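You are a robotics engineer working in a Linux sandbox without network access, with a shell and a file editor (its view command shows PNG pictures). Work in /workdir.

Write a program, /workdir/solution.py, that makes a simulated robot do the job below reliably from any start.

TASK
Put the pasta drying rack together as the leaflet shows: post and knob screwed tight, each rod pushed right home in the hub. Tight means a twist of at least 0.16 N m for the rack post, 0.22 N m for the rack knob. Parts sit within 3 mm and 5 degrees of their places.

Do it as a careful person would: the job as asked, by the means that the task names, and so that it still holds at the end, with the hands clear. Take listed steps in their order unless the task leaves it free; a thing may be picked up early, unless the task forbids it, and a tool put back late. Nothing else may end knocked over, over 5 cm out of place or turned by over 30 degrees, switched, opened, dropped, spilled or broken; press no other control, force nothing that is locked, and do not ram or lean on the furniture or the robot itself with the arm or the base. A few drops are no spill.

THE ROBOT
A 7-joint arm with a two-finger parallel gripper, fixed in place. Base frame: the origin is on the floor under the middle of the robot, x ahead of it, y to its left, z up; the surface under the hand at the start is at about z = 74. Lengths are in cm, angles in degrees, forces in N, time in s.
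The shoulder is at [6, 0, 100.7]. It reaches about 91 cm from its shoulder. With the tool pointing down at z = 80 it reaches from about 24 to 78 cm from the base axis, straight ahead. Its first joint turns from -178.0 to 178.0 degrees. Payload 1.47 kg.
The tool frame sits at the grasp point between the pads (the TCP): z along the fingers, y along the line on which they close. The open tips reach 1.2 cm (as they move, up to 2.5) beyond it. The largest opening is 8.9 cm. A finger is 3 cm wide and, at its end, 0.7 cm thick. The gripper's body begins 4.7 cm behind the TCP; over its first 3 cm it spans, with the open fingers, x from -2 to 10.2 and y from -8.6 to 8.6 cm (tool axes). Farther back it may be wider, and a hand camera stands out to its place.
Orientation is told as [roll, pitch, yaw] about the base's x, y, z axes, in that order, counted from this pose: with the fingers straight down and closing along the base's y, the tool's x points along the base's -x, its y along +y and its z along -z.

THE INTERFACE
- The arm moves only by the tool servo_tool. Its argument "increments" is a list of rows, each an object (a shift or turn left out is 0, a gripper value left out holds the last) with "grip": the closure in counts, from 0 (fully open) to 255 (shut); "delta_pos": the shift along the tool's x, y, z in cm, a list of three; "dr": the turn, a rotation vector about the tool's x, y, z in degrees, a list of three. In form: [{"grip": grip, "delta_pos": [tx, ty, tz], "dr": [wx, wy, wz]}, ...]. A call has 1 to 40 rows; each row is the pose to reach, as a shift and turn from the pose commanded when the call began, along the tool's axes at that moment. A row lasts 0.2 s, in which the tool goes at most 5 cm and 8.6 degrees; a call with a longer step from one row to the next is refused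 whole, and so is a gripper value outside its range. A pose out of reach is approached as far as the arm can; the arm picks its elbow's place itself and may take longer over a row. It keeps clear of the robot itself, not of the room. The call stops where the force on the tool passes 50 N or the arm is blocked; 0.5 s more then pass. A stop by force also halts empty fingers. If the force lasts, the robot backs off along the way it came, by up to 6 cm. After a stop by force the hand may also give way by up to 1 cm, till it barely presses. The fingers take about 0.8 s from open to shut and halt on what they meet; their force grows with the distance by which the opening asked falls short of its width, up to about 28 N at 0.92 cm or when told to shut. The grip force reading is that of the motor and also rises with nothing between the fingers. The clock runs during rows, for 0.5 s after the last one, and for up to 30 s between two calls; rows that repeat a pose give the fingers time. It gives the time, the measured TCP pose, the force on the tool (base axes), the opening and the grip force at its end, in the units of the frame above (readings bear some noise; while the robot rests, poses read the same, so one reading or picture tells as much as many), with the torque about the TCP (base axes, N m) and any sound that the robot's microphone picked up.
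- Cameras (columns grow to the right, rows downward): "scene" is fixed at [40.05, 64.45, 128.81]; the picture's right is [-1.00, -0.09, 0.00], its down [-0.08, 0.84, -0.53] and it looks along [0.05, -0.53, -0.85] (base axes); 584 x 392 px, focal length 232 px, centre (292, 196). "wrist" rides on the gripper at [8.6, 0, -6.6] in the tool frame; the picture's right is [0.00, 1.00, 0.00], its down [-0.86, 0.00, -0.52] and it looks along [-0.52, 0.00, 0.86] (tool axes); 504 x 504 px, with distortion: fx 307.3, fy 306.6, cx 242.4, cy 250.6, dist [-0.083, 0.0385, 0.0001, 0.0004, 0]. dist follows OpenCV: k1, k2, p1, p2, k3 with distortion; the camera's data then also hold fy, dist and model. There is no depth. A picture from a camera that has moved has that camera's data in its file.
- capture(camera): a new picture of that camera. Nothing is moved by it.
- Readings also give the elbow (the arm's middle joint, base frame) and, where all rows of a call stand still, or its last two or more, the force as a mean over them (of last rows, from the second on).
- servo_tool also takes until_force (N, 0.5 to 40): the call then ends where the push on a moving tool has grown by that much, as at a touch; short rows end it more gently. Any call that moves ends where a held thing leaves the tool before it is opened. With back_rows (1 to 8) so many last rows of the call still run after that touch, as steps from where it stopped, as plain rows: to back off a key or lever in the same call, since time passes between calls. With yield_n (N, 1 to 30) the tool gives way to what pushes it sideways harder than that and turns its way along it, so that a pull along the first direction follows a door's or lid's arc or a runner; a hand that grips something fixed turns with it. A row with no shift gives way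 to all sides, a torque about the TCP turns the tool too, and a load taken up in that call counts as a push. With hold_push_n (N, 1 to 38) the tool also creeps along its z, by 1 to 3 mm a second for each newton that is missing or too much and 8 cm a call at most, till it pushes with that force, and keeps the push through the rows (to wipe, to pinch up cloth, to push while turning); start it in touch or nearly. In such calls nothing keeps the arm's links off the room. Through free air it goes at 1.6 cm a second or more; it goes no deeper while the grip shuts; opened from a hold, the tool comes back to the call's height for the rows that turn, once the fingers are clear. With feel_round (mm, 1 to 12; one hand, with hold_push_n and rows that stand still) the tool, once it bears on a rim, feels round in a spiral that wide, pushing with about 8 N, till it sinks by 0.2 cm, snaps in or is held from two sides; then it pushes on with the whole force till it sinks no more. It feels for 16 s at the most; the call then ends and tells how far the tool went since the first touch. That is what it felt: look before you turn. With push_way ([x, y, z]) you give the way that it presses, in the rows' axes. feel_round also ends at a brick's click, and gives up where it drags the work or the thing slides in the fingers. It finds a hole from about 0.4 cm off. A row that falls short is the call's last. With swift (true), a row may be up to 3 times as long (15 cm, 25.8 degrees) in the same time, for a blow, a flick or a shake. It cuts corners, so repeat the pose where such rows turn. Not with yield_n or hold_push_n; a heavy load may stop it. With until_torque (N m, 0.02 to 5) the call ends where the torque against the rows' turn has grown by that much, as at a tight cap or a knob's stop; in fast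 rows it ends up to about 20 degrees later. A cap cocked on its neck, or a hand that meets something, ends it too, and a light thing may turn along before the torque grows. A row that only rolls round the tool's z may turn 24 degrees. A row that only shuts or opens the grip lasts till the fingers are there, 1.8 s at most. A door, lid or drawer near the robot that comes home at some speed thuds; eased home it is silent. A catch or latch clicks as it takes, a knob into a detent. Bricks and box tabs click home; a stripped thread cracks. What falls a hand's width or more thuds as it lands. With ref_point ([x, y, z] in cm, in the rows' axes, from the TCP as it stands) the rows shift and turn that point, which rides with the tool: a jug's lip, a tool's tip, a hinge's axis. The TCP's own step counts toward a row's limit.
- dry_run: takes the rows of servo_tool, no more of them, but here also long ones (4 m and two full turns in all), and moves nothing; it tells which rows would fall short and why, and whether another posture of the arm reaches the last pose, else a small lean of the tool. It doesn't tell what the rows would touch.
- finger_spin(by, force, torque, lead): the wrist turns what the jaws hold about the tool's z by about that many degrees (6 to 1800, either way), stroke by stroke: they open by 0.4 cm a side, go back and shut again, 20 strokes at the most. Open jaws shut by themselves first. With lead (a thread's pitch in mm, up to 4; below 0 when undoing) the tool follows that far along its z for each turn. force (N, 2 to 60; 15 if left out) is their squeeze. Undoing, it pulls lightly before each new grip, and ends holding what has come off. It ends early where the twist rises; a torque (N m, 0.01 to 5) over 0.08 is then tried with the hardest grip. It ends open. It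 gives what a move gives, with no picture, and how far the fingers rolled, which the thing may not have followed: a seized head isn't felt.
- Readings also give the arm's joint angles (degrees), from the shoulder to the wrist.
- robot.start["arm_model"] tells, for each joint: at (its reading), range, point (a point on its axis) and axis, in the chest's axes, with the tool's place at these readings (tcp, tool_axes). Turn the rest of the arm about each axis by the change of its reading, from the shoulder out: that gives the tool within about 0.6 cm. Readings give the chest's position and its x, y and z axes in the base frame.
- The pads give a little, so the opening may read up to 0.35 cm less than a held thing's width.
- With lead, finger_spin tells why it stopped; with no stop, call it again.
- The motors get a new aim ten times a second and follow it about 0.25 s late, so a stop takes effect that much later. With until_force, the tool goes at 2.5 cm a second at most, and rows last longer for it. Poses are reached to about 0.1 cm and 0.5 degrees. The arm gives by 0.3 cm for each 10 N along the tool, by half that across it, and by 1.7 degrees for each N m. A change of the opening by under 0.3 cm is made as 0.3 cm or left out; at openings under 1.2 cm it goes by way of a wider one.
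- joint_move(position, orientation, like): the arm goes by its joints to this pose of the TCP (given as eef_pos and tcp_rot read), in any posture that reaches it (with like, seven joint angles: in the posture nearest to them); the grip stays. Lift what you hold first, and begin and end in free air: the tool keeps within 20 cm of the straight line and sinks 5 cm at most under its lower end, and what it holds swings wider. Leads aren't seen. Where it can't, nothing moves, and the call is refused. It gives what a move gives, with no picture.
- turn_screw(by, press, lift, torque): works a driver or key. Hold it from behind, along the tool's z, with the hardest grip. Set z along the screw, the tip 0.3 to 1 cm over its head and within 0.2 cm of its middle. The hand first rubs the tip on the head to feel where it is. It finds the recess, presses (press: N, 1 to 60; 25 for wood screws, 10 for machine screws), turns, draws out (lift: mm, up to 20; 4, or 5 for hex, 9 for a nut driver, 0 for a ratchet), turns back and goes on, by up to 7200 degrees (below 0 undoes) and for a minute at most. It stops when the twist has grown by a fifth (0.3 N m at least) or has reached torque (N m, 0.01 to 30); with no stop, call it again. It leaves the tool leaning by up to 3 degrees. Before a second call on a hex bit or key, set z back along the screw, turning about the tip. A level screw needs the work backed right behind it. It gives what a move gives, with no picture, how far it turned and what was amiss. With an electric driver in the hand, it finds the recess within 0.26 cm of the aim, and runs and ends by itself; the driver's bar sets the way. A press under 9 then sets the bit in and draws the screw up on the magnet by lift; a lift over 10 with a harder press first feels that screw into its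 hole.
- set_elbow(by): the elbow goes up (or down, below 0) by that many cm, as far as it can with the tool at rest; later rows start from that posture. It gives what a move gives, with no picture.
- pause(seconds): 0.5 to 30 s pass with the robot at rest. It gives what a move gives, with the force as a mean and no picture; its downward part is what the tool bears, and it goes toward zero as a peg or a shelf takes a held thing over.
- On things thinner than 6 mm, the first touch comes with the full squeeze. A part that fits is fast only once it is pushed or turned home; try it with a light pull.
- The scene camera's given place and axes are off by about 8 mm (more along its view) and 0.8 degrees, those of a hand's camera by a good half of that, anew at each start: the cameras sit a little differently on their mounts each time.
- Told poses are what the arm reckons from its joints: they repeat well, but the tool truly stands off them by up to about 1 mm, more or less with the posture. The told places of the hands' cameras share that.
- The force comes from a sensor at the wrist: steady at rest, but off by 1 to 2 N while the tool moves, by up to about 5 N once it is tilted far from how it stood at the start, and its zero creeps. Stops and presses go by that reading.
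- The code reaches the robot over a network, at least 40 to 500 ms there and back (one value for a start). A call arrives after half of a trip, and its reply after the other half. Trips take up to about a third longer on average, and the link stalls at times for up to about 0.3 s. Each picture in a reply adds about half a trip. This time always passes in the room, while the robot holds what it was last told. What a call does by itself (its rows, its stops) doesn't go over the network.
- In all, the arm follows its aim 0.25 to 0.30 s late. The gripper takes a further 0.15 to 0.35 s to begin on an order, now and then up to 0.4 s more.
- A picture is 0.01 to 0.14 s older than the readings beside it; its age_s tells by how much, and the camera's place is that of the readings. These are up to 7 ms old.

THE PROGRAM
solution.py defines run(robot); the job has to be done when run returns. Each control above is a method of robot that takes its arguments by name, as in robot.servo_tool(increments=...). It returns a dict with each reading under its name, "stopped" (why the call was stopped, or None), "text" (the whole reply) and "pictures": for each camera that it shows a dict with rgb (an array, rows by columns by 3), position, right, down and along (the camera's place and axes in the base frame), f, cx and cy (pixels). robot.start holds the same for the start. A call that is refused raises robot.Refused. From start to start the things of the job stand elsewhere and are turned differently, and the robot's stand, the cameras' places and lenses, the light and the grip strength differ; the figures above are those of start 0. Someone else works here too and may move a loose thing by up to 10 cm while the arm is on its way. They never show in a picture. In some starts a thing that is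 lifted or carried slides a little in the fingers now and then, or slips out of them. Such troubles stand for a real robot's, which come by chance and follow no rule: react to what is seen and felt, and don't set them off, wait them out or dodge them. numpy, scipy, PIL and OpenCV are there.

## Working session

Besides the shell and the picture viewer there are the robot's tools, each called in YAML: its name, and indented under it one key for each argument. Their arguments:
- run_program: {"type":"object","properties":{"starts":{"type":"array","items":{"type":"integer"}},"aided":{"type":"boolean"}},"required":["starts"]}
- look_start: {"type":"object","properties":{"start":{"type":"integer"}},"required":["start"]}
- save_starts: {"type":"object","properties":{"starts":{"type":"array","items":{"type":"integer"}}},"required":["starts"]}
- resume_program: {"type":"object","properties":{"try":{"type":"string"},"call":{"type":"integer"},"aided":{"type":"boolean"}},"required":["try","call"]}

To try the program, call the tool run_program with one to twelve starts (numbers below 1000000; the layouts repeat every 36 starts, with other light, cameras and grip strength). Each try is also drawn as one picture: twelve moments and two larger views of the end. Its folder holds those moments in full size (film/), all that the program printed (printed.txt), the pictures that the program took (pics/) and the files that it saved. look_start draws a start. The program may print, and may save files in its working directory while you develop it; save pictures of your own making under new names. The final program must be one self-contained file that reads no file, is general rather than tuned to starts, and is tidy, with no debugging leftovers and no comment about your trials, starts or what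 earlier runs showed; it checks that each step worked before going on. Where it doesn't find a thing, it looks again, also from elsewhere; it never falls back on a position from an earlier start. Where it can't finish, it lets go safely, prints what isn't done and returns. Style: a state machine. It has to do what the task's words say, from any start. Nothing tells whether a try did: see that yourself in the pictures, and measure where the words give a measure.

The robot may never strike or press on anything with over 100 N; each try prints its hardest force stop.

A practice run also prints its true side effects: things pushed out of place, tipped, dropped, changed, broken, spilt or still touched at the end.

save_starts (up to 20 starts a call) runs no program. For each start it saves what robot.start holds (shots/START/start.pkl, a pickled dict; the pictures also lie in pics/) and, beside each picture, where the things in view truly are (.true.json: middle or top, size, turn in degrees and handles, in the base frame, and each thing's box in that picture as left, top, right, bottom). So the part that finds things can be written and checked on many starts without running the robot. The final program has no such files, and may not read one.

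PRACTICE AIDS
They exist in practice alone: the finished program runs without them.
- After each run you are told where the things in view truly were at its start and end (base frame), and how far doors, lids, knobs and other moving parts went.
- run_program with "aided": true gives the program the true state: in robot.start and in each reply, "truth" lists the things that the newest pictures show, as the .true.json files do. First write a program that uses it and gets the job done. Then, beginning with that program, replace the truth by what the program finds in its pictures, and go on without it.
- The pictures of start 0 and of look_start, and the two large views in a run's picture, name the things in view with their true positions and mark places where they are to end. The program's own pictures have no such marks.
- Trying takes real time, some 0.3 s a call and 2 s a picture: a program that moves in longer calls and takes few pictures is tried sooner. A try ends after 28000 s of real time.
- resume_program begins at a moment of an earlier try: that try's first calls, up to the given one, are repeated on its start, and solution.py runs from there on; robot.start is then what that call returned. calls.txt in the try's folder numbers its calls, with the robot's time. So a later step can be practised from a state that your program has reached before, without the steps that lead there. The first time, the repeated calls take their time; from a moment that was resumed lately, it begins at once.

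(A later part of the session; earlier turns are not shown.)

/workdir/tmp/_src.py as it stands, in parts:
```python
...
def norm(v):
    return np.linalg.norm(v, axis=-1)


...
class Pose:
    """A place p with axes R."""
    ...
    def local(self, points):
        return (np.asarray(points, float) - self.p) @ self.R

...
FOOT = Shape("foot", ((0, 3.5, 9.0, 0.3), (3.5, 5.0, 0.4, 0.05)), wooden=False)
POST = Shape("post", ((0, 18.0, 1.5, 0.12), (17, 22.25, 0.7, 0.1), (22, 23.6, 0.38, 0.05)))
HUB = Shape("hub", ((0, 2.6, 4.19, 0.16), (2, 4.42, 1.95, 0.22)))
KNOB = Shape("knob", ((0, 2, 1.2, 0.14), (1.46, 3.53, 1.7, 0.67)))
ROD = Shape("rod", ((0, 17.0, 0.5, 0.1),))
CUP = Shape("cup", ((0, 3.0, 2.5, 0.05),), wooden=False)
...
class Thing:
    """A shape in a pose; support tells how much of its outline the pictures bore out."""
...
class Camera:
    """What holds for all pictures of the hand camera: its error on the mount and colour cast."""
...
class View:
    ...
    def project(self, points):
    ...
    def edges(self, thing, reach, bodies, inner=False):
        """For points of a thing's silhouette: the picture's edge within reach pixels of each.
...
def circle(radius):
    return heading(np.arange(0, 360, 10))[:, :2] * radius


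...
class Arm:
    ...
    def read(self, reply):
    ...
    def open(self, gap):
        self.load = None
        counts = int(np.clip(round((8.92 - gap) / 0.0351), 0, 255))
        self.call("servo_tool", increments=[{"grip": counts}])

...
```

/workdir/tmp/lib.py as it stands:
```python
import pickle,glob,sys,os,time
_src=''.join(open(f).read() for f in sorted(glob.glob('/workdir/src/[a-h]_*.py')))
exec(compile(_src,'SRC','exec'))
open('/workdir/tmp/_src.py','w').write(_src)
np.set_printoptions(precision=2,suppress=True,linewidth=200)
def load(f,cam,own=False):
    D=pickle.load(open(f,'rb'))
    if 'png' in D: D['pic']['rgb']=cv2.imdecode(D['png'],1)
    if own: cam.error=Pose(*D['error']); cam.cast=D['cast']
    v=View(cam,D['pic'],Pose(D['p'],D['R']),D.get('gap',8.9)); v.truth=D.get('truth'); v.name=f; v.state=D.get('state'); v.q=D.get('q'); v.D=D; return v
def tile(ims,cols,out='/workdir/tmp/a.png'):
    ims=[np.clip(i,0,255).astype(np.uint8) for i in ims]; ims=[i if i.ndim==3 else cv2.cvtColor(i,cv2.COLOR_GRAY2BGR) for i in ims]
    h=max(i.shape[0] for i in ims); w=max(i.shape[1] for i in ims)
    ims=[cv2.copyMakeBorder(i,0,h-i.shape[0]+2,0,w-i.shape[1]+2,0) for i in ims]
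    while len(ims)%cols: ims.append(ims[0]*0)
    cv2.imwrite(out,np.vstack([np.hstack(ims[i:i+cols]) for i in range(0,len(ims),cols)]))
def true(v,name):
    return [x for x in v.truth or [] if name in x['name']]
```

```bash
cd /workdir; python3 tmp/sm.py 024 | head -60; grep -n "MOUNT call 208" -B32 -A40 runs/024_start3/printed.txt | cut -c1-190
```

```text
024_start3 ['END setbacks 2 stack 3 rods 6 t=1068 cpu=56'] DONE
  [DRAW_F23] DRAW_FOOT_NEAR call 23 t=38 cpu=10
  [PICK133] load moved [-0.07  0.02  0.04] 3.3 deg
  [MOUNT208] pushed rod short 2.41 x18
  [MOUNT287] the rod doesn't go into its seat
  [MOUNT404] pushed rod short 2.73
  [MOUNT461] the rod isn't seen clearly in the fingers
024_start15 ['END setbacks 0 stack 3 rods 6 t=684 cpu=26'] DONE
  [MOUNT115] load moved [-0.11  0.    0.09] 5.2 deg
024_start17 ['END setbacks 0 stack 3 rods 6 t=827 cpu=21'] DONE
  [MOUNT177] REFUSED joint_move [-13.  23.  -0.  41.   0. 116.  81.] it found no way there; nothing moved
024_start19 ['END setbacks 7 stack 3 rods 6 t=1306 cpu=102'] DONE
  [LOCATE24] plan aside grip [2.17 0.   9.5 ] lean 90 open 4.6 cost 0.7 0.5 1.1 [ -23   
  [PUT_AS41] posture [ 24.   2.  -0. 130.   0.  48. -57.] -> [-15.5, 50.5, 2.3, 64.9, 1.4, 57.6, -98.0]
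  [PUT_AS41] the post has left the fingers
  [MOUNT84] REFUSED joint_move [-41.  21.   0. 109.  54.  92.  43.] it found no way there; nothing moved
  [MOUNT84] the rack isn't where it was
  [RECOVE88] REFUSED joint_move [ -24.   67.    3.   40.   25.   72. -116.] it found no way there; nothing moved
  [MOUNT120] REFUSED joint_move [-42.  10.  -0. 123.  64.  82.  46.] it found no way there; nothing moved
  [MOUNT120] the rack isn't where it was
  [RECOVE126] REFUSED joint_move [ -27.   58.    5.   47.   26.   71. -119.] it found no way there; nothing moved
  [MOUNT158] the rack isn't where it was
  [RECOVE163] REFUSED joint_move [ -27.   62.    3.   49.   26.   70. -121.] it found no way there; nothing moved
  [MOUNT196] the rack isn't where it was
  [MOUNT233] the rack isn't where it was
  [RECOVE241] the post has left the fingers
  [MOUNT272] REFUSED joint_move [ 11.  15.  -0. 107. -47.  90. -49.] it found no way there; nothing moved
024_start22 ['END setbacks 3 stack 3 rods 6 t=854 cpu=45'] DONE
  [MOUNT34] REFUSED joint_move [ 36.  40.   0.  70. -43. 105. -52.] it found no way there; nothing moved
  [PICK103] the fingers met something on their way to the knob
  [PICK131] the fingers met something on their way to the knob
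  [PICK160] the fingers met something on their way to the knob
024_start24 ['END setbacks 0 stack 3 rods 6 t=741 cpu=28'] DONE
  [MOUNT120] load moved [-0.1  -0.    0.08] 3.8 deg
024_start25 ['END setbacks 1 stack 3 rods 6 t=909 cpu=36'] DONE
  [LOCATE95] plan aside grip [1.64 0.   0.96] lean 115 open 5.0 cost 1.2 1.8 0.2 [ -66  
  [MOUNT139] pushed knob short 0.60 x5
  [MOUNT329] the rod isn't seen on the rack
024_start26 ['END setbacks 0 stack 3 rods 6 t=715 cpu=26'] DONE
024_start27 ['END setbacks 0 stack 3 rods 6 t=770 cpu=26'] DONE
024_start28 ['END setbacks 2 stack 3 rods 6 t=870 cpu=46'] DONE
  [TIGHTE43] the post isn't screwed tight
  [TIGHTE83] the post isn't screwed tight
024_start29 ['END setbacks 2 stack 3 rods 6 t=796 cpu=40'] DONE
  [PICK80] the hub isn't seen between the fingers
  [PICK108] the hub isn't seen between the fingers
024_start32 ['END setbacks 1 stack 3 rods 6 t=742 cpu=25'] DONE
  [MOUNT34] load moved [ 0.23  0.04 -0.29] 4.0 deg
  [MOUNT181] the rod isn't seen on the rack
169-    spin 0.3 None 180.0 2 gap 4.89 [68.45, 7.86, 104.23] [ 15  35 -14  57   8  89  93] []
170-    spin 0.3 None 180.0 2 gap 4.89 [68.44, 7.97, 104.19] [ 15  35 -14  56   8  89  94] []
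171-    spin 0.3 None 180.0 2 gap 4.89 [68.44, 7.86, 104.13] [ 15  35 -13  57   8  89  93] []
172-    spin 0.3 None 180.0 2 gap 4.89 [68.46, 7.86, 104.05] [ 14  36 -13  56   8  90  93] []
173-    spin 0.3 None 180.0 2 gap 4.89 [68.46, 7.81, 104.01] [ 14  35 -13  57   8  88  94] []
174-    spin 0.3 None 180.0 2 gap 4.89 [68.44, 7.91, 103.98] [ 15  35 -13  57   7  89  94] []
175-    spin 0.3 None 180.0 2 gap 4.89 [68.45, 7.9, 103.89] [ 14  35 -13  56   8  89  94] []
176-    spin 0.3 None 180.0 2 gap 4.89 [68.47, 7.93, 103.83] [ 14  35 -13  58   7  88  94] []
177-    spin 0.3 None 180.0 2 gap 4.89 [68.46, 7.83, 103.79] [ 14  35 -13  57   8  89  94] []
178-    spin 0.3 None 180.0 2 gap 4.89 [68.46, 7.94, 103.78] [ 15  35 -13  58   7  88  94] []
179-    spin 0.3 the twist at the wrist rose to the torque asked for 0.0 2 gap 4.89 [68.45, 7.92, 103.75] [ -1  35  14  57  -8  89 -73] []
180-    track knob v50 s0.94 [ 68.47   7.87 101.73] tilt 0.0 az 5.7 err [-0.03 -0.03 -0.07] tilt 0
181-FIND_HOLES call 186 t=517 cpu=23
182-      jm [-2 34 -2 54 21 93 90] [ 68.   5. 108.]
183-      jm [ 18  33   0  55 -20  92 -90] [ 68.  11. 108.]
184-      jm [  12   14    2   86  -16   67 -128] [ 66.   9. 108.]
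185-    track hub v53 s0.89 [68.48  7.89 97.78] tilt 0.0 az -117.2 err [-0.02 -0.01 -0.02] tilt 0 yaw -114
186-    holes (np.float64(3.587824735414281), 0.624376669942387) [6.0]
187-LOCATE call 193 t=527 cpu=24
188-      jm [  13   16    2   76  -16   76 -130] [ 66.  10. 113.]
189-      jm [ 21  18  -2  89  18  61 124] [ 63.  26. 102.]
190-      jm [ 21  24  -1 101  22  44 118] [63. 26. 90.]
191-      jm [ 57  64   0  51 -55  92 121] [57. 42. 85.]
192-    identify rod v55 s0.92 [65.01 31.65 76.57] tilt 90.1 az 12.3 err [ 0.01 -0.05 -0.03] tilt 90 yaw 102
193-    plan mount grip [-1.34  0.    8.5 ] lean -90 open 2.6 cost 0.0 0.1 0.5 [28 47  0 67  0 66 16] [-5 46  0 44  6 82 51]
194-PICK call 199 t=538 cpu=24
195-      jm [27 45  2 63 -2 72 17] [65. 32. 90.]
196-      jm [27 47  2 67 -2 66 17] [65. 32. 85.]
197-    track rod v56 s0.96 [64.97 31.66 76.56] tilt 90.0 az 12.2 err [-0.03 -0.04 -0.04] tilt 90 yaw 102
198-    fit rod v57 s0.93 [64.96 31.65 76.55] tilt 89.9 az 12.2 err [-0.04 -0.05 -0.05] tilt 90 yaw 102
199-    fit rod v58 s0.97 [64.97 31.67 81.54] tilt 89.9 az 12.2 err [-0.03 -0.03 -0.06] tilt 90 yaw 102
200-      load moved [-0.01 -0.    0.04] 0.2 deg
201:MOUNT call 208 t=554 cpu=24
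202-      jm [27 46  2 66 -1 69 16] [65. 32. 88.]
203-      jm [-5 32 -1 45  7 81 50] [ 74.  -4. 118.]
204-      jm [-5 46 -1 44  7 82 50] [ 76.  -4. 101.]
205-    fit foot v59 s0.99 [68.39  7.99 76.51] tilt 0.0 az -46.4 err [-0.11  0.09  0.01] tilt 0
206-    fit post v59 s1.00 [68.46  7.94 89.38] tilt 0.0 az 35.8 err [-0.04  0.04 -0.02] tilt 0
207-    fit hub v59 s0.00 [68.46  7.89 97.79] tilt 0.0 az 0.0 err [-0.04 -0.01 -0.01] tilt 0 yaw -114
208-    fit rod v59 s0.94 [76.1  -3.69 99.77] tilt 89.8 az -56.5 err [0.   0.01 0.07] tilt 90 yaw 34
209-      load moved [-0.    0.    0.02] 0.1 deg
210-    fit foot v60 s0.99 [68.38  7.94 76.51] tilt 0.0 az -48.1 err [-0.12  0.04  0.01] tilt 0
211-    fit post v60 s1.00 [68.5   7.85 89.38] tilt 0.0 az 165.3 err [-0.   -0.05 -0.02] tilt 0
212-    fit hub v60 s0.00 [68.46  7.89 97.79] tilt 0.0 az 0.0 err [-0.04 -0.01 -0.01] tilt 0 yaw -114
213-    fit rod v60 s0.90 [75.8  -3.14 97.07] tilt 89.7 az -56.5 err [-0.   -0.04 -0.03] tilt 90 yaw 33
214-      load moved [0.   0.   0.01] 0.0 deg
215-    #216 [75.15, -2.46, 98.1] F [1.5, 0.8, -0.1] gap 0.97 ["stopped in row 13: touch 
216-    #217 [75.14, -2.49, 98.1] F [0.7, 0.2, -0.2] gap 0.97 ["stopped in row 4: touch 
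217-    pushed rod short 2.41
218-    fit foot v61 s0.99 [68.41  7.94 76.51] tilt 0.0 az -48.4 err [-0.09  0.04  0.01] tilt 0
219-    fit post v61 s1.00 [68.53  7.84 89.38] tilt 0.0 az 177.2 err [ 0.03 -0.06 -0.02] tilt 0
220-    fit hub v61 s0.00 [68.46  7.89 97.79] tilt 0.0 az 0.0 err [-0.04 -0.01 -0.01] tilt 0 yaw -114
221-    fit rod v61 s0.90 [75.88 -3.21 97.06] tilt 89.7 az -56.3 err [-0.02 -0.01 -0.04] tilt 90 yaw 33
222-      load moved [ 0.   -0.01  0.  ] 0.0 deg
223-    #222 [75.13, -2.55, 98.24] F [0.4, -0.2, -0.4] gap 0.97 ["stopped in row 13: touch 
224-    #223 [75.16, -2.53, 98.21] F [0.9, -0.3, -1.2] gap 0.97 ["stopped in row 4: touch 
225-    pushed rod short 2.46
226-    fit foot v62 s0.99 [68.42  7.94 76.51] tilt 0.0 az -47.4 err [-0.08  0.04  0.01] tilt 0
227-    fit post v62 s1.00 [68.52  7.84 89.38] tilt 0.0 az 120.8 err [ 0.02 -0.06 -0.02] tilt 0
228-    fit hub v62 s0.00 [68.46  7.89 97.79] tilt 0.0 az 0.0 err [-0.04 -0.01 -0.01] tilt 0 yaw -114
229-    fit rod v62 s0.90 [75.68 -3.32 96.76] tilt 90.1 az -56.2 err [-0.02 -0.02 -0.04] tilt 90 yaw 34
230-      load moved [0.   0.   0.03] 0.1 deg
231-    #228 [75.17, -2.69, 98.19] F [1.6, 0.1, -0.2] gap 0.97 ["stopped in row 10: touch 
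232-    #229 [75.09, -2.66, 98.24] F [0.9, 0.3, -0.1] gap 0.97 ["stopped in row 5: touch 
233-    #230 [75.13, -2.62, 98.23] F [1.8, 0.5, 0.2] gap 0.97 ["stopped in row 4: touch 
234-    pushed rod short 2.53
235-    fit foot v63 s0.99 [68.38  7.94 76.51] tilt 0.0 az -48.2 err [-0.12  0.04  0.01] tilt 0
236-    fit post v63 s1.00 [68.48  7.87 89.38] tilt 0.0 az 65.6 err [-0.02 -0.03 -0.02] tilt 0
237-    fit hub v63 s0.00 [68.46  7.89 97.79] tilt 0.0 az 0.0 err [-0.04 -0.01 -0.01] tilt 0 yaw -114
238-    fit rod v63 s0.95 [75.85 -3.09 96.79] tilt 90.3 az -56.0 err [-0.05  0.01 -0.01] tilt 90 yaw 35
239-      load moved [ 0.   -0.    0.01] 0.0 deg
240-    #235 [75.1, -2.52, 98.1] F [0.7, 0.0, 0.5] gap 0.97 ["stopped in row 13: touch 
241-    #236 [75.08, -2.57, 98.1] F [1.2, -0.4, 0.3] gap 0.97 ["stopped in row 4: touch 
```

```bash
cd /workdir; sed -n 242,420p runs/024_start3/printed.txt | grep -E "pushed|#|^[A-Z]|holes|rod v" | cut -c1-150 | head -90; grep -n "holes" runs/02[24]_start*/printed.txt | cut -c1-140
```

```text
    pushed rod short 2.45
    fit rod v64 s0.94 [75.98 -3.14 96.86] tilt 89.8 az -56.1 err [-0.02  0.06 -0.04] tilt 90 yaw 34
    #241 [73.87, -0.44, 98.21] F [0.6, -0.9, -1.3] gap 0.97 ["stopped in row 38: touch 
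    pushed rod short 0.00
    track rod v65 s0.93 [74.06 -0.27 96.89] tilt 90.1 az -55.7 err [-0.14  0.03  0.19] tilt 92 yaw 39
LOCATE call 244 t=604 cpu=26
    identify rod v67 s0.93 [64.14 35.61 76.58] tilt 90.1 az 12.2 err [ 0.04  0.01 -0.02] tilt 90 yaw 102
PICK call 251 t=616 cpu=26
    track rod v68 s0.96 [64.1  35.53 76.56] tilt 89.8 az 12.2 err [-0.   -0.07 -0.04] tilt 90 yaw 102
    fit rod v69 s0.95 [64.1  35.54 76.55] tilt 89.7 az 12.2 err [ 0.   -0.06 -0.05] tilt 90 yaw 102
    fit rod v70 s0.94 [64.13 35.53 81.5 ] tilt 89.8 az 12.2 err [-0.07 -0.07 -0.1 ] tilt 90 yaw 102
MOUNT call 259 t=630 cpu=26
    fit rod v71 s0.95 [62.26 -4.51 99.76] tilt 89.9 az -116.5 err [-0.04 -0.01  0.06] tilt 90 yaw -25
    fit rod v72 s0.94 [62.54 -4.03 96.85] tilt 89.8 az -116.5 err [0.04 0.07 0.05] tilt 90 yaw -25
    #267 [63.98, -1.35, 98.34] F [1.2, -0.6, 0.1] gap 0.97 ["stopped in row 34: touch 
    #268 [64.15, -1.0, 98.32] F [2.2, -1.4, -0.2] gap 0.97 ["stopped in row 8: touch 
    pushed rod short -0.03
    track rod v73 s0.97 [64.21 -1.03 96.86] tilt 90.2 az -115.9 err [0.01 0.07 0.26] tilt 92 yaw -17
LOCATE call 271 t=651 cpu=27
    identify rod v75 s0.87 [63.27 39.46 76.57] tilt 90.0 az 12.1 err [-0.03  0.06 -0.03] tilt 90 yaw 102
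PICK call 278 t=660 cpu=29
    track rod v76 s0.94 [63.27 39.45 76.54] tilt 90.0 az 12.2 err [-0.03  0.05 -0.06] tilt 90 yaw 102
    fit rod v77 s0.90 [63.28 39.41 76.54] tilt 90.0 az 12.2 err [-0.02  0.01 -0.06] tilt 90 yaw 102
    fit rod v78 s0.85 [63.11 39.46 81.47] tilt 90.4 az 11.9 err [-0.09 -0.04  0.67] tilt 86 yaw 85
    track rod v78 s0.89 [63.23 39.49 81.13] tilt 90.4 az 11.8 err [ 0.03 -0.01  0.33] tilt 86 yaw 85
MOUNT call 287 t=677 cpu=29
    fit rod v79 s0.89 [82.25  8.71 99.91] tilt 90.2 az 3.3 err [-0.05 -0.09  0.71] tilt 86 yaw 76
    fit rod v80 s0.94 [81.73  8.76 96.8 ] tilt 90.2 az 3.3 err [-0.07 -0.04  0.6 ] tilt 86 yaw 76
    #294 [80.42, 8.67, 98.44] F [1.3, 0.2, -0.4] gap 0.97 ["stopped in row 10: touch 
    #295 [80.42, 8.67, 98.43] F [1.4, 0.4, 0.0] gap 0.97 ["stopped in row 4: touch 
    pushed rod short 2.71
    fit rod v81 s0.94 [81.76  8.68 96.97] tilt 90.2 az 3.8 err [-0.14 -0.02  0.67] tilt 86 yaw 77
    #300 [80.41, 8.72, 98.69] F [1.6, 0.5, -0.5] gap 0.97 ["stopped in row 11: touch 
    #301 [80.41, 8.7, 98.66] F [0.7, 0.3, -0.1] gap 0.97 ["stopped in row 3: touch 
    pushed rod short 2.72
    fit rod v82 s0.92 [81.82  8.61 96.9 ] tilt 89.9 az 3.9 err [-0.08  0.01  0.6 ] tilt 86 yaw 76
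    #306 [80.43, 8.49, 98.44] F [1.2, 0.4, 0.1] gap 0.97 ["stopped in row 10: touch 
    #307 [80.42, 8.5, 98.48] F [0.9, 0.2, -0.1] gap 0.97 ["stopped in row 3: touch 
    pushed rod short 2.71
    fit rod v83 s0.90 [81.74  8.69 96.81] tilt 90.2 az 4.0 err [-0.06 -0.01  0.61] tilt 86 yaw 77
    #312 [80.41, 8.71, 98.35] F [0.7, 0.4, -0.2] gap 0.97 ["stopped in row 10: touch 
    #313 [80.41, 8.7, 98.3] F [0.9, 0.5, 0.3] gap 0.97 ["stopped in row 3: touch 
    pushed rod short 2.72
    fit rod v84 s0.92 [81.78  8.85 96.86] tilt 90.0 az 3.5 err [-0.12 -0.05  0.56] tilt 86 yaw 75
    #318 [80.41, 8.76, 98.53] F [0.9, 0.0, -0.3] gap 0.97 ["stopped in row 10: touch 
    #319 [80.4, 8.77, 98.57] F [0.5, 0.3, -0.1] gap 0.97 ["stopped in row 3: touch 
    pushed rod short 2.71
    fit rod v85 s0.95 [81.73  8.71 96.89] tilt 90.1 az 3.6 err [-0.07  0.01  0.59] tilt 86 yaw 76
    #324 [80.42, 8.61, 98.47] F [1.0, 0.0, -0.3] gap 0.97 ["stopped in row 10: touch 
    #325 [80.42, 8.62, 98.48] F [1.0, 0.1, -0.2] gap 0.97 ["stopped in row 3: touch 
    pushed rod short 2.72
    fit rod v86 s0.94 [81.71  8.57 97.08] tilt 90.0 az 3.6 err [-0.09 -0.03  0.58] tilt 86 yaw 76
    #330 [80.41, 8.55, 98.79] F [0.9, 0.3, -0.3] gap 0.97 ["stopped in row 11: touch 
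    #331 [80.41, 8.56, 98.81] F [0.7, -0.1, -0.4] gap 0.97 ["stopped in row 3: touch 
    pushed rod short 2.71
    fit rod v87 s0.93 [81.76  8.51 97.01] tilt 89.9 az 3.6 err [-0.04  0.01  0.61] tilt 86 yaw 76
    #336 [80.4, 8.4, 98.59] F [0.9, 0.2, -0.5] gap 0.97 ["stopped in row 11: touch 
    #337 [80.41, 8.4, 98.61] F [1.0, 0.2, 0.0] gap 0.97 ["stopped in row 3: touch 
    pushed rod short 2.70
    fit rod v88 s0.92 [81.72  8.5  96.74] tilt 89.9 az 3.7 err [-0.08 -0.    0.54] tilt 86 yaw 76
    #342 [80.4, 8.35, 98.55] F [1.3, 0.6, -0.3] gap 0.97 ["stopped in row 10: touch 
    #343 [80.4, 8.35, 98.5] F [0.9, 0.2, -0.1] gap 0.97 ["stopped in row 4: touch 
    pushed rod short 2.69
    fit rod v89 s0.93 [81.81  8.6  96.63] tilt 89.9 az 3.7 err [-0.09 -0.    0.63] tilt 86 yaw 76
    #348 [80.45, 8.59, 98.27] F [1.2, 0.4, -0.2] gap 0.97 ["stopped in row 10: touch 
    #349 [80.45, 8.58, 98.3] F [1.0, 0.6, -0.4] gap 0.97 ["stopped in row 3: touch 
    pushed rod short 2.74
    fit rod v90 s0.92 [81.68  8.74 96.64] tilt 90.3 az 3.7 err [-0.12 -0.06  0.54] tilt 86 yaw 78
    #354 [80.4, 8.79, 98.35] F [1.4, 0.3, 0.4] gap 0.97 ["stopped in row 10: touch 
    #355 [80.41, 8.79, 98.27] F [1.7, 0.2, 0.4] gap 0.97 ["stopped in row 3: touch 
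    pushed rod short 2.73
    fit rod v91 s0.90 [81.73  8.93 96.79] tilt 90.1 az 3.6 err [-0.07 -0.07  0.59] tilt 86 yaw 77
    #360 [80.39, 8.9, 98.49] F [1.1, 0.4, 0.3] gap 0.97 ["stopped in row 11: touch 
    #361 [80.39, 8.9, 98.48] F [1.1, 0.5, -0.2] gap 0.97 ["stopped in row 3: touch 
    pushed rod short 2.71
    fit rod v92 s0.90 [81.76  8.97 96.99] tilt 90.1 az 3.6 err [-0.04 -0.03  0.59] tilt 86 yaw 77
    #366 [80.44, 8.87, 98.6] F [1.0, 0.3, -0.4] gap 0.97 ["stopped in row 9: touch 
    #367 [80.45, 8.88, 98.62] F [1.1, 0.2, -0.3] gap 0.97 ["stopped in row 3: touch 
    pushed rod short 2.77
    fit rod v93 s0.91 [81.69  8.83 97.1 ] tilt 90.0 az 4.1 err [-0.11 -0.07  0.5 ] tilt 86 yaw 78
    #372 [80.43, 8.71, 98.83] F [1.3, 0.4, -0.4] gap 0.97 ["stopped in row 11: touch 
    #373 [80.43, 8.72, 98.83] F [1.1, 0.3, 0.1] gap 0.97 ["stopped in row 3: touch 
    pushed rod short 2.74
MOUNT: the rod doesn't go into its seat
RECOVER call 374 t=778 cpu=32
    #376 [62.6, 39.3, 78.84] F [0.0, 0.7, 0.1] gap 0.97 ["stopped in row 24: touch 
runs/022_start0/printed.txt:181:    holes (np.float64(55.29807767888153), 0.5401103793017756) [56.0]
runs/022_start10/printed.txt:192:    holes (np.float64(20.66020201172269), 0.6580655158974842) [21.0]
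runs/022_start11/printed.txt:148:    holes (np.float64(43.425131591263316), 0.6019706903427814) [44.0]
runs/022_start12/printed.txt:154:    holes (np.float64(42.24251334956572), 0.7070373094240213) [41.0]
runs/022_start13/printed.txt:176:    holes (np.float64(28.521614512065007), 0.6501045982773433) [28.0]
runs/022_start18/printed.txt:172:    holes (np.float64(52.029886164313275), 0.66561682223882) [52.0]
runs/022_start2/printed.txt:154:    holes (np.float64(49.53270623806045), 0.7322232710382107) [49.0]
runs/022_start31/printed.txt:150:    holes (np.float64(31.243785575118334), 0.6209573886998921) [31.0]
runs/022_start4/printed.txt:236:    holes (np.float64(53.64039377275412), 0.5487486860182355) [53.0]
runs/022_start6/printed.txt:147:    holes (np.float64(36.97907614210891), 0.5981634525363553) [37.0]
runs/022_start9/printed.txt:164:    holes (np.float64(39.173115729627014), 0.6591134656403415) [40.0]
runs/024_start15/printed.txt:159:    holes (np.float64(8.33580728864647), 0.613633730903239) [8.0]
runs/024_start17/printed.txt:153:    holes (np.float64(26.084258327207525), 0.710823272384063) [26.0]
runs/024_start19/printed.txt:424:    holes (np.float64(35.97195716911779), 0.525288865729012) [36.0]
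runs/024_start22/printed.txt:247:    holes (np.float64(57.37556888924858), 0.6074770248971915) [57.0]
runs/024_start24/printed.txt:165:    holes (np.float64(24.059635725216268), 0.6155336834647747) [24.0]
runs/024_start25/printed.txt:226:    holes (np.float64(11.467118668465396), 0.7103482705159037) [11.0]
runs/024_start26/printed.txt:153:    holes (np.float64(20.91521583680081), 0.6349975154653507) [21.0]
runs/024_start27/printed.txt:155:    holes (np.float64(15.736164896196579), 0.6826405573315475) [15.0]
runs/024_start28/printed.txt:204:    holes (np.float64(23.147830322508828), 0.6527877519358676) [23.0]
runs/024_start29/printed.txt:218:    holes (np.float64(22.722463899826412), 0.5755166121340287) [22.0]
runs/024_start3/printed.txt:186:    holes (np.float64(3.587824735414281), 0.624376669942387) [6.0]
runs/024_start32/printed.txt:153:    holes (np.float64(43.263526323374506), 0.519671426295164) [44.0]
```

```bash
cd /workdir; cat tmp/ov.py; cat tmp/vs.py; python3 - <<'E'
exec(open('/workdir/tmp/lib.py').read())
for n in (77,78,79,80,81):
    v=load(f'/workdir/runs/024_start3/v{n:03d}.pkl',Camera(),True)
    print(n,v.tool.p,v.tool.z,v.tool.x,v.gap)
    for x in true(v,'rod'):
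        if norm(np.array(x['centre'])-v.tool.p)<4: print('   ',x, v.tool.local(x['centre']))
E
```

```text
# ov.py run cols size view[:shape] ... : overlay of recorded fits on views, cropped round the thing
exec(open('/workdir/tmp/lib.py').read())
SH={s.name:s for s in (FOOT,POST,HUB,KNOB,ROD,CUP)}
def draw(v,t,size,whole=False,dots=True):
    P=v.project(t.outline(v.pose.p,.15)[0]); c=(P.min(0)+P.max(0))/2; h=min(252,(P.max(0)-P.min(0)).max()/2*1.25+8)
    if whole: c=np.array([252,252.]); h=252
    k=size/2/h; M=np.array([[k,0,size/2-k*c[0]],[0,k,size/2-k*c[1]]])
    im=cv2.warpAffine(v.rgb[...,::-1].copy(),M,(size,size),flags=cv2.INTER_CUBIC)
    if dots:
        for p in P*k+M[:,2]: cv2.circle(im,(int(round(p[0])),int(round(p[1]))),1 if size>450 else 0,(0,255,0),-1)
    return im
if __name__=='__main__':
    run=sys.argv[1]; cols=int(sys.argv[2]); size=int(sys.argv[3]); F=pickle.load(open(f'runs/{run}/fits.pkl','rb')); ims=[]
    for a in sys.argv[4:]:
        n,*r=a.split(':'); v=load(f'runs/{run}/v{int(n):03d}.pkl',Camera(),True)
        fs=[f for f in F if int(n) in f[2] and (f[4][0]==r[0] if r and r[0] else f[4][0]!='foot')]
        if not fs: ims.append(cv2.resize(v.rgb[...,::-1],(size,size))); continue
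        f=fs[-1]; im=draw(v,Thing(SH[f[4][0]],Pose(*f[4][1:])),size,'w' in r[1:],'n' not in r[1:]); cv2.putText(im,f'{n} {f[1]} {f[5]:.2f}',(4,14),0,.5,(255,255,255)); ims.append(im)
    tile(ims,cols)
# vs.py runDir cols size n n n ... : plain views -> tmp/a.png
import sys,pickle,cv2,numpy as np
exec(open('/workdir/tmp/lib.py').read())
d,c,s=sys.argv[1],int(sys.argv[2]),int(sys.argv[3]); ims=[]
for n in sys.argv[4:]:
    dd=d
    if '/' in n: dd,n=n.split('/')
    D=pickle.load(open(f'/workdir/runs/{dd}/v{int(n):03d}.pkl','rb')); im=cv2.resize(cv2.imdecode(D['png'],1)[...,::-1],(s,s),interpolation=cv2.INTER_AREA).copy()
    cv2.putText(im,f'{n} {D["state"]}',(3,12),0,.45,(0,255,255),1); ims.append(im)
tile(ims,c)
77 [62.62 39.31 78.05] [ 0.41  0.09 -0.91] [0.89 0.19 0.42] 2.59
    {'name': 'drying rod', 'centre': [63.3, 39.4, 76.6], 'size': [1.0, 1.0, 17.0], 'yaw': 102.0, 'tilt': 90, 'foot_top_z': [76.0, 77.2]} [0.01 0.05 1.6 ]
    {'name': 'rod board', 'centre': [62.9, 41.5, 75.3], 'size': [23.0, 20.0, 2.6], 'yaw': -78.0, 'tilt': 0, 'foot_top_z': [74.0, 76.6]} [-0.49 -2.08  2.8 ]
78 [62.5  39.36 83.  ] [ 0.41  0.09 -0.91] [0.89 0.19 0.42] 0.97
    {'name': 'drying rod', 'centre': [63.2, 39.5, 80.8], 'size': [1.0, 1.0, 17.0], 'yaw': 85.0, 'tilt': 86, 'foot_top_z': [79.6, 82.0]} [-0.28  0.01  2.3 ]
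79 [ 81.63   8.7  101.45] [ 0.42  0.03 -0.91] [0.9  0.06 0.42] 0.97
    {'name': 'drying rod', 'centre': [82.3, 8.8, 99.2], 'size': [1.0, 1.0, 17.0], 'yaw': 76.0, 'tilt': 86, 'foot_top_z': [98.0, 100.4]} [-0.34 -0.06  2.32]
80 [81.11  8.75 98.35] [ 0.42  0.03 -0.91] [0.9  0.06 0.42] 0.97
    {'name': 'drying rod', 'centre': [81.8, 8.8, 96.2], 'size': [1.0, 1.0, 17.0], 'yaw': 76.0, 'tilt': 86, 'foot_top_z': [94.9, 97.4]} [-0.29 -0.01  2.24]
81 [81.14  8.66 98.53] [ 0.42  0.03 -0.91] [0.9  0.07 0.42] 0.97
    {'name': 'drying rod', 'centre': [81.9, 8.7, 96.3], 'size': [1.0, 1.0, 17.0], 'yaw': 77.0, 'tilt': 86, 'foot_top_z': [95.1, 97.6]} [-0.26  0.01  2.34]
```

```bash
cd /workdir; python3 tmp/ov.py 024_start3 2 600 77:rod:w 78:rod:w 80:rod:w 72:rod:w
```

```text
(no output)
```

View /workdir/tmp/a.png

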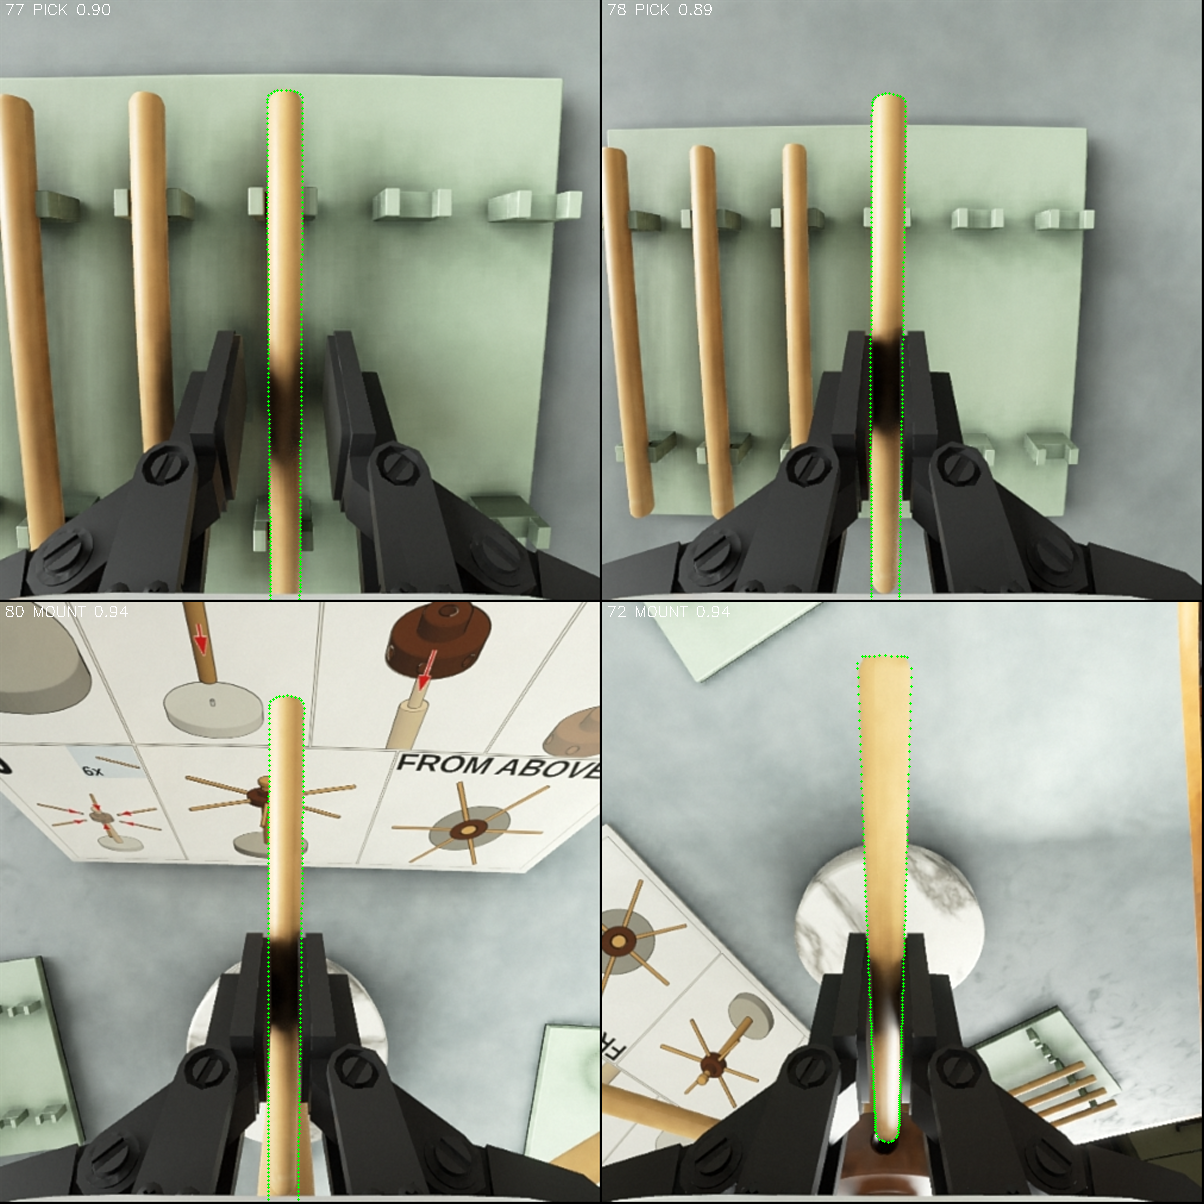

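```bash
cd /workdir; grep -h "plan mount" runs/02[24]_start*/printed.txt | grep -E "lean -(90|100|80|115|65|125) open (2.6|1.8)" | awk '{for(i=1;i<=NF;i++) if($i=="lean") print $(i+1), $(i-1)}' | sort | uniq -c; sed -n '/MOUNT call 404/,/RECOVER call/p' runs/024_start3/printed.txt | grep -E "pushed|#|^[A-Z]|holes|rod v|load|plan" | cut -c1-150 | head -60
cat > tmp/ke.py <<'E'
# ke.py run size view... : kept edge points of the last rod fit
exec(open('/workdir/tmp/lib.py').read())
SH={s.name:s for s in (FOOT,POST,HUB,KNOB,ROD,CUP)}
run=sys.argv[1]; size=int(sys.argv[2]); F=pickle.load(open(f'runs/{run}/fits.pkl','rb')); ims=[]
for a in sys.argv[3:]:
    n,name=a.split(':'); v=load(f'runs/{run}/v{int(n):03d}.pkl',Camera(),True)
    f=[f for f in F if int(n) in f[2] and f[4][0]==name][-1]; t=Thing(SH[name],Pose(*f[4][1:]))
    e=v.edges(t,4,[]); k=size/504; im=cv2.resize(v.rgb[...,::-1].copy(),(size,size),interpolation=cv2.INTER_CUBIC)
    for p,w,o in zip(v.project(e.points),e.weight,e.offset): cv2.circle(im,tuple(int(x) for x in np.round((p+.5)*k)),2,(0,255,0) if w>.3 and abs(o)<1 else (0,0,255),-1)
    cv2.putText(im,f'{n} {f[1]} {f[5]:.2f}',(4,14),0,.5,(255,255,255)); ims.append(im)
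tile(ims,min(len(ims),3))
E
python3 tmp/ke.py 024_start3 500 72:rod 78:rod 80:rod
```

```text
      1 -100 8.22]
      4 -100 8.27]
      2 -115 7.81]
    135 -90 ]
MOUNT call 404 t=832 cpu=38
    fit rod v105 s0.85 [82.28  8.74 99.78] tilt 90.1 az 3.6 err [-0.12  0.04  0.28] tilt 89 yaw 91
      load moved [-0.02  0.01 -0.01] 0.1 deg
    fit rod v106 s0.89 [81.68  8.75 96.87] tilt 90.1 az 3.6 err [-0.12 -0.05  0.17] tilt 89 yaw 91
      load moved [ 0.    0.01 -0.  ] 0.0 deg
    #411 [80.43, 8.58, 98.45] F [1.2, 0.3, -0.4] gap 0.97 ["stopped in row 11: touch 
    #412 [80.43, 8.58, 98.45] F [1.1, 0.3, -0.2] gap 0.97 ["stopped in row 3: touch 
    pushed rod short 2.73
    fit rod v107 s0.88 [81.79  8.74 96.93] tilt 90.2 az 3.6 err [-0.11 -0.06  0.13] tilt 89 yaw 91
      load moved [ 0.  0. -0.] 0.0 deg
    #417 [77.61, 8.53, 98.68] F [1.2, 1.4, -0.5] gap 0.97 ["stopped in row 38: touch 
    pushed rod short -0.08
    track rod v108 s0.95 [78.06  8.52 96.85] tilt 90.3 az 3.4 err [-0.34 -0.08  0.25] tilt 92 yaw 102
LOCATE call 420 t=856 cpu=39
    identify rod v110 s0.86 [62.43 43.36 76.56] tilt 90.0 az 12.2 err [-0.07 -0.04 -0.04] tilt 90 yaw 102
    plan mount grip [-1.34  0.    7.5 ] lean -90 open 2.6 cost 0.1 0.1 2.8 [38 58  0 48  0 74 26] [ -11   13   37   99  -35   85 -150]
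PICK call 426 t=865 cpu=46
    track rod v111 s0.96 [62.46 43.33 76.54] tilt 89.9 az 12.2 err [-0.04 -0.07 -0.06] tilt 90 yaw 102
    fit rod v112 s0.98 [62.46 43.34 76.54] tilt 89.8 az 12.2 err [-0.04 -0.06 -0.06] tilt 90 yaw 102
    fit rod v113 s0.96 [62.47 43.34 81.58] tilt 89.9 az 12.1 err [-0.03 -0.06 -0.02] tilt 90 yaw 102
      load moved [ 0.   -0.    0.01] 0.1 deg
MOUNT call 435 t=887 cpu=46
    fit rod v114 s0.98 [54.63  7.03 99.78] tilt 90.1 az -176.6 err [ 0.03  0.03 -0.02] tilt 90 yaw -86
      load moved [0. 0. 0.] 0.0 deg
    fit rod v115 s0.98 [55.18  7.   96.87] tilt 90.0 az -176.2 err [-0.02 -0.   -0.03] tilt 90 yaw -86
      load moved [ 0.  0. -0.] 0.0 deg
    #442 [57.99, 7.87, 98.09] F [0.7, -1.1, 0.3] gap 0.97 ["stopped in row 22: touch 
    #443 [59.11, 7.95, 98.05] F [1.0, -1.2, -0.1] gap 0.97 ["stopped in row 15: touch 
    #444 [59.5, 7.97, 98.13] F [-0.6, -0.8, 0.0] gap 0.97 ["stopped in row 8: touch 
    pushed rod short 0.02
    track rod v116 s0.96 [58.63  7.3  96.83] tilt 90.9 az -177.3 err [0.03 0.2  0.23] tilt 92 yaw -84
LOCATE call 447 t=908 cpu=47
    identify rod v118 s0.84 [61.59 47.28 76.57] tilt 90.1 az 12.2 err [-0.01 -0.02 -0.03] tilt 90 yaw 102
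    plan mount grip [-1.32  0.    8.27] lean -100 open 2.6 cost 0.3 0.5 0.4 [42 51  0 63 -5 57 33] [ 15  47   0  43   4  79 -49]
PICK call 452 t=919 cpu=47
    track rod v119 s0.92 [61.59 47.25 76.54] tilt 89.9 az 12.2 err [-0.01 -0.05 -0.06] tilt 90 yaw 102
    fit rod v120 s0.91 [61.59 47.24 76.54] tilt 90.0 az 12.2 err [-0.01 -0.06 -0.06] tilt 90 yaw 102
    fit rod v121 s0.87 [61.58 47.22 81.61] tilt 90.0 az 12.4 err [-0.02  0.02  0.01] tilt 90 yaw 102
      load moved [-0.01 -0.02 -0.  ] 0.2 deg
MOUNT call 461 t=936 cpu=47
    fit rod v122 s0.10 [74.64 20.27 99.87] tilt 90.4 az 63.3 err [1.24 2.97 2.87] tilt 56 yaw 83
    track rod v122 s0.51 [ 75.57  22.18 100.23] tilt 87.7 az 63.5 err [2.17 4.88 3.23] tilt 56 yaw 83
MOUNT: the rod isn't seen clearly in the fingers
RECOVER call 463 t=938 cpu=48
```

View /workdir/tmp/a.png

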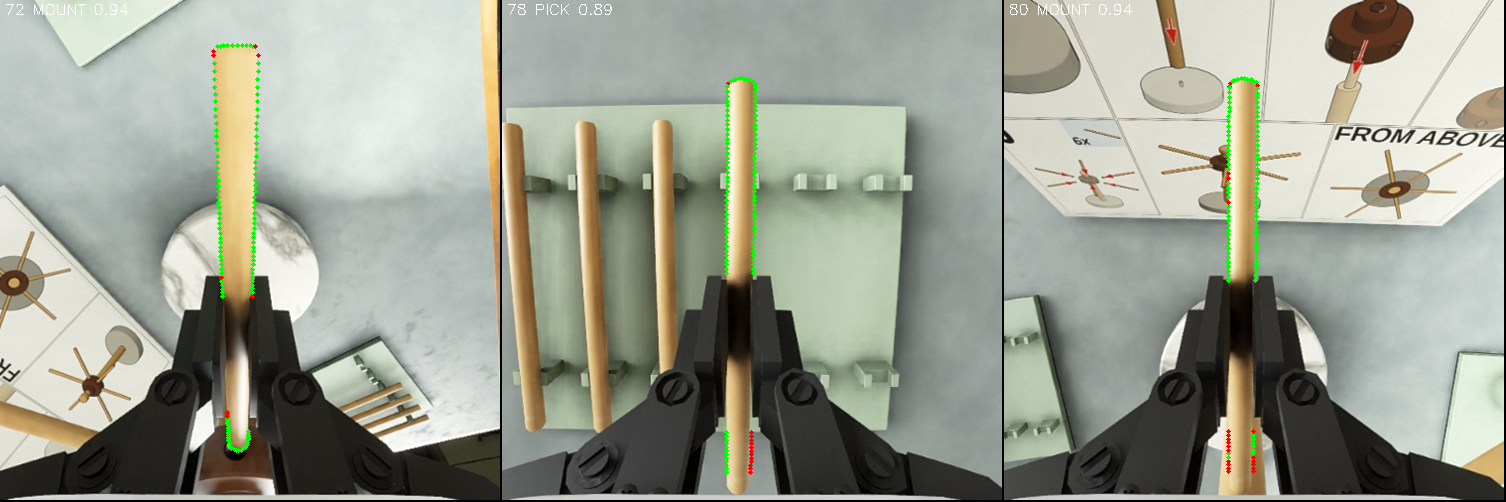

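```bash
cd /workdir; sed -n '/PICK call 452/,$p' runs/024_start3/printed.txt | cut -c1-170 | head -70; python3 tmp/vs.py 024_start3 3 480 121 122 123
```

```text
PICK call 452 t=919 cpu=47
      jm [42 49  0 58 -5 64 32] [60. 47. 90.]
      jm [42 51  0 63 -6 58 33] [60. 47. 85.]
    track rod v119 s0.92 [61.59 47.25 76.54] tilt 89.9 az 12.2 err [-0.01 -0.05 -0.06] tilt 90 yaw 102
    fit rod v120 s0.91 [61.59 47.24 76.54] tilt 90.0 az 12.2 err [-0.01 -0.06 -0.06] tilt 90 yaw 102
    fit rod v121 s0.87 [61.58 47.22 81.61] tilt 90.0 az 12.4 err [-0.02  0.02  0.01] tilt 90 yaw 102
      load moved [-0.01 -0.02 -0.  ] 0.2 deg
MOUNT call 461 t=936 cpu=47
      jm [ 15  47   0  43   5  79 -49] [ 74.  20. 101.]
    fit foot v122 s1.00 [68.46  7.86 76.51] tilt 0.0 az -46.9 err [-0.04 -0.04  0.01] tilt 0
    fit post v122 s0.00 [68.46  7.89 89.38] tilt 0.0 az 0.0 err [-0.04 -0.01 -0.02] tilt 0
    fit hub v122 s0.00 [68.46  7.89 97.79] tilt 0.0 az 0.0 err [-0.04 -0.01 -0.01] tilt 0 yaw -114
    fit rod v122 s0.10 [74.64 20.27 99.87] tilt 90.4 az 63.3 err [1.24 2.97 2.87] tilt 56 yaw 83
    track rod v122 s0.51 [ 75.57  22.18 100.23] tilt 87.7 az 63.5 err [2.17 4.88 3.23] tilt 56 yaw 83
MOUNT: the rod isn't seen clearly in the fingers
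RECOVER call 463 t=938 cpu=48
      jm [42 55 -1 60 -5 56 32] [61. 47. 83.]
    #465 [61.41, 47.18, 82.66] F [-0.1, 0.3, -0.6] gap 0.97 ["stopped in row 4: touch 
SURVEY call 467 t=946 cpu=48
      jm [ 34  12   2  79  11  67 -27] [ 54.  39. 116.]
      jm [26 -2 -6 96  0 61  0] [ 59.  18. 116.]
      jm [ 13   0 -17  94   0  61   0] [ 63.  -3. 116.]
      jm [-24   5  -2  88   0  62   0] [ 60. -26. 116.]
      jm [-50 -11  -3 101  24  85 -80] [ 40. -29. 116.]
      jm [ 37 -25   2 113 -24  89  83] [ 40.  14. 116.]
    fit foot v128 s0.97 [68.48  7.92 76.5 ] tilt 0.0 az 13.9 err [-0.02  0.02  0.  ] tilt 0
    track rod v128 s0.97 [78.28  8.52 96.61] tilt 92.4 az 3.4 err [-0.12 -0.08  0.01] tilt 92 yaw 102
    track rod v128 s0.95 [58.69  7.15 96.64] tilt 92.2 az -176.4 err [0.09 0.05 0.04] tilt 92 yaw -84
    track rod v128 s0.99 [64.22 -1.04 96.6 ] tilt 92.3 az -115.8 err [0.02 0.06 0.  ] tilt 92 yaw -17
    track rod v128 s0.99 [74.24 -0.11 96.66] tilt 92.1 az -53.7 err [-0.06 -0.01  0.06] tilt 92 yaw 45
    identify rod v128 s0.97 [60.8  51.22 76.42] tilt 90.8 az 12.5 err [ 0.    0.02 -0.18] tilt 90 yaw 102
    identify rod v128 s0.94 [58.58 46.76 76.39] tilt 90.2 az 11.9 err [-0.02  0.06 -0.21] tilt 90 yaw -78
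LOCATE call 480 t=963 cpu=53
      jm [28 53  4 50 17 78 85] [62. 41. 90.]
      jm [ 68  44   0  88 -68  68 126] [47. 51. 85.]
    identify rod v130 s0.87 [58.56 46.71 76.54] tilt 90.1 az 11.9 err [-0.04  0.01 -0.06] tilt 90 yaw -78
    plan mount grip [-1.34  0.    8.5 ] lean -90 open 2.6 cost 0.0 0.4 0.7 [42 58  0 47  0 74 30] [ 20  47   0  45 -11  78 -42]
PICK call 484 t=973 cpu=54
      jm [41 60  1 37 -1 84 30] [59. 47. 90.]
      jm [41 59  1 47 -1 75 30] [59. 47. 85.]
    track rod v131 s0.97 [58.6  46.69 76.54] tilt 90.1 az 11.8 err [-0.   -0.01 -0.06] tilt 90 yaw -78
    fit rod v132 s0.94 [58.58 46.68 76.53] tilt 89.9 az 11.8 err [-0.02 -0.02 -0.07] tilt 90 yaw -78
    fit rod v133 s0.97 [58.53 46.74 81.57] tilt 89.9 az 11.8 err [ 0.03 -0.06 -0.03] tilt 90 yaw -78
      load moved [-0.03 -0.    0.05] 0.2 deg
MOUNT call 493 t=989 cpu=54
      jm [ 20  47   0  45 -11  78 -42] [ 74.  20. 101.]
    fit foot v134 s0.96 [68.44  7.86 76.51] tilt 0.0 az -50.1 err [-0.06 -0.04  0.01] tilt 0
    fit post v134 s0.95 [68.49  7.92 89.38] tilt 0.0 az -177.6 err [-0.01  0.02 -0.02] tilt 0
    fit hub v134 s0.00 [68.46  7.89 97.79] tilt 0.0 az 0.0 err [-0.04 -0.01 -0.01] tilt 0 yaw -114
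    fit rod v134 s0.94 [74.66 20.28 99.95] tilt 89.8 az 63.4 err [ 0.06 -0.02 -0.05] tilt 90 yaw -27
      load moved [-0.    0.    0.02] 0.1 deg
    fit foot v135 s0.96 [68.46  7.82 76.51] tilt 0.0 az -50.7 err [-0.04 -0.08  0.01] tilt 0
    fit post v135 s1.00 [68.51  7.92 89.38] tilt 0.0 az -164.2 err [ 0.01  0.02 -0.02] tilt 0
    fit hub v135 s0.00 [68.46  7.89 97.79] tilt 0.0 az 0.0 err [-0.04 -0.01 -0.01] tilt 0 yaw -114
    fit rod v135 s0.94 [74.39 19.77 96.87] tilt 89.8 az 63.8 err [-0.01 -0.03 -0.03] tilt 90 yaw -26
      load moved [0. 0. 0.] 0.0 deg
    #499 [72.47, 16.91, 98.11] F [1.2, 2.0, -0.6] gap 0.97 ["stopped in row 39: touch 
    pushed rod short -0.06
    track rod v136 s0.98 [72.72 16.79 96.83] tilt 90.4 az 64.4 err [ 0.02 -0.01  0.13] tilt 91 yaw -28
LOCATE call 502 t=1005 cpu=54
      jm [ 33  52   1  54  20  68 104] [62. 45. 90.]
      jm [ 68  52  -1  74 -67  69 120] [49. 55. 85.]
    identify rod v138 s0.90 [60.74 51.23 76.59] tilt 90.1 az 12.1 err [-0.06  0.03 -0.01] tilt 90 yaw 102
    plan mount grip [-1.32  0.    8.27] lean -100 open 2.6 cost 0.3 0.7 0.2 [45 58  0 50 -6 63 35] [  15   24    0   78    9   82 -110]
PICK call 507 t=1014 cpu=55
      jm [45 58  0 50 -6 63 35] [59. 51. 85.]
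    track rod v139 s0.93 [60.74 51.2  76.56] tilt 89.9 az 12.0 err [-0.06  0.   -0.04] tilt 90 yaw 102
    fit rod v140 s0.86 [60.73 51.19 76.56] tilt 89.9 az 12.0 err [-0.07 -0.01 -0.04] tilt 90 yaw 102
    fit rod v141 s0.83 [60.78 51.21 81.62] tilt 89.9 az 12.0 err [-0.02  0.01  0.02] tilt 90 yaw 102
    track rod v141 s0.85 [60.79 51.22 81.48] tilt 89.1 az 11.9 err [-0.01  0.02 -0.12] tilt 90 yaw 102
```

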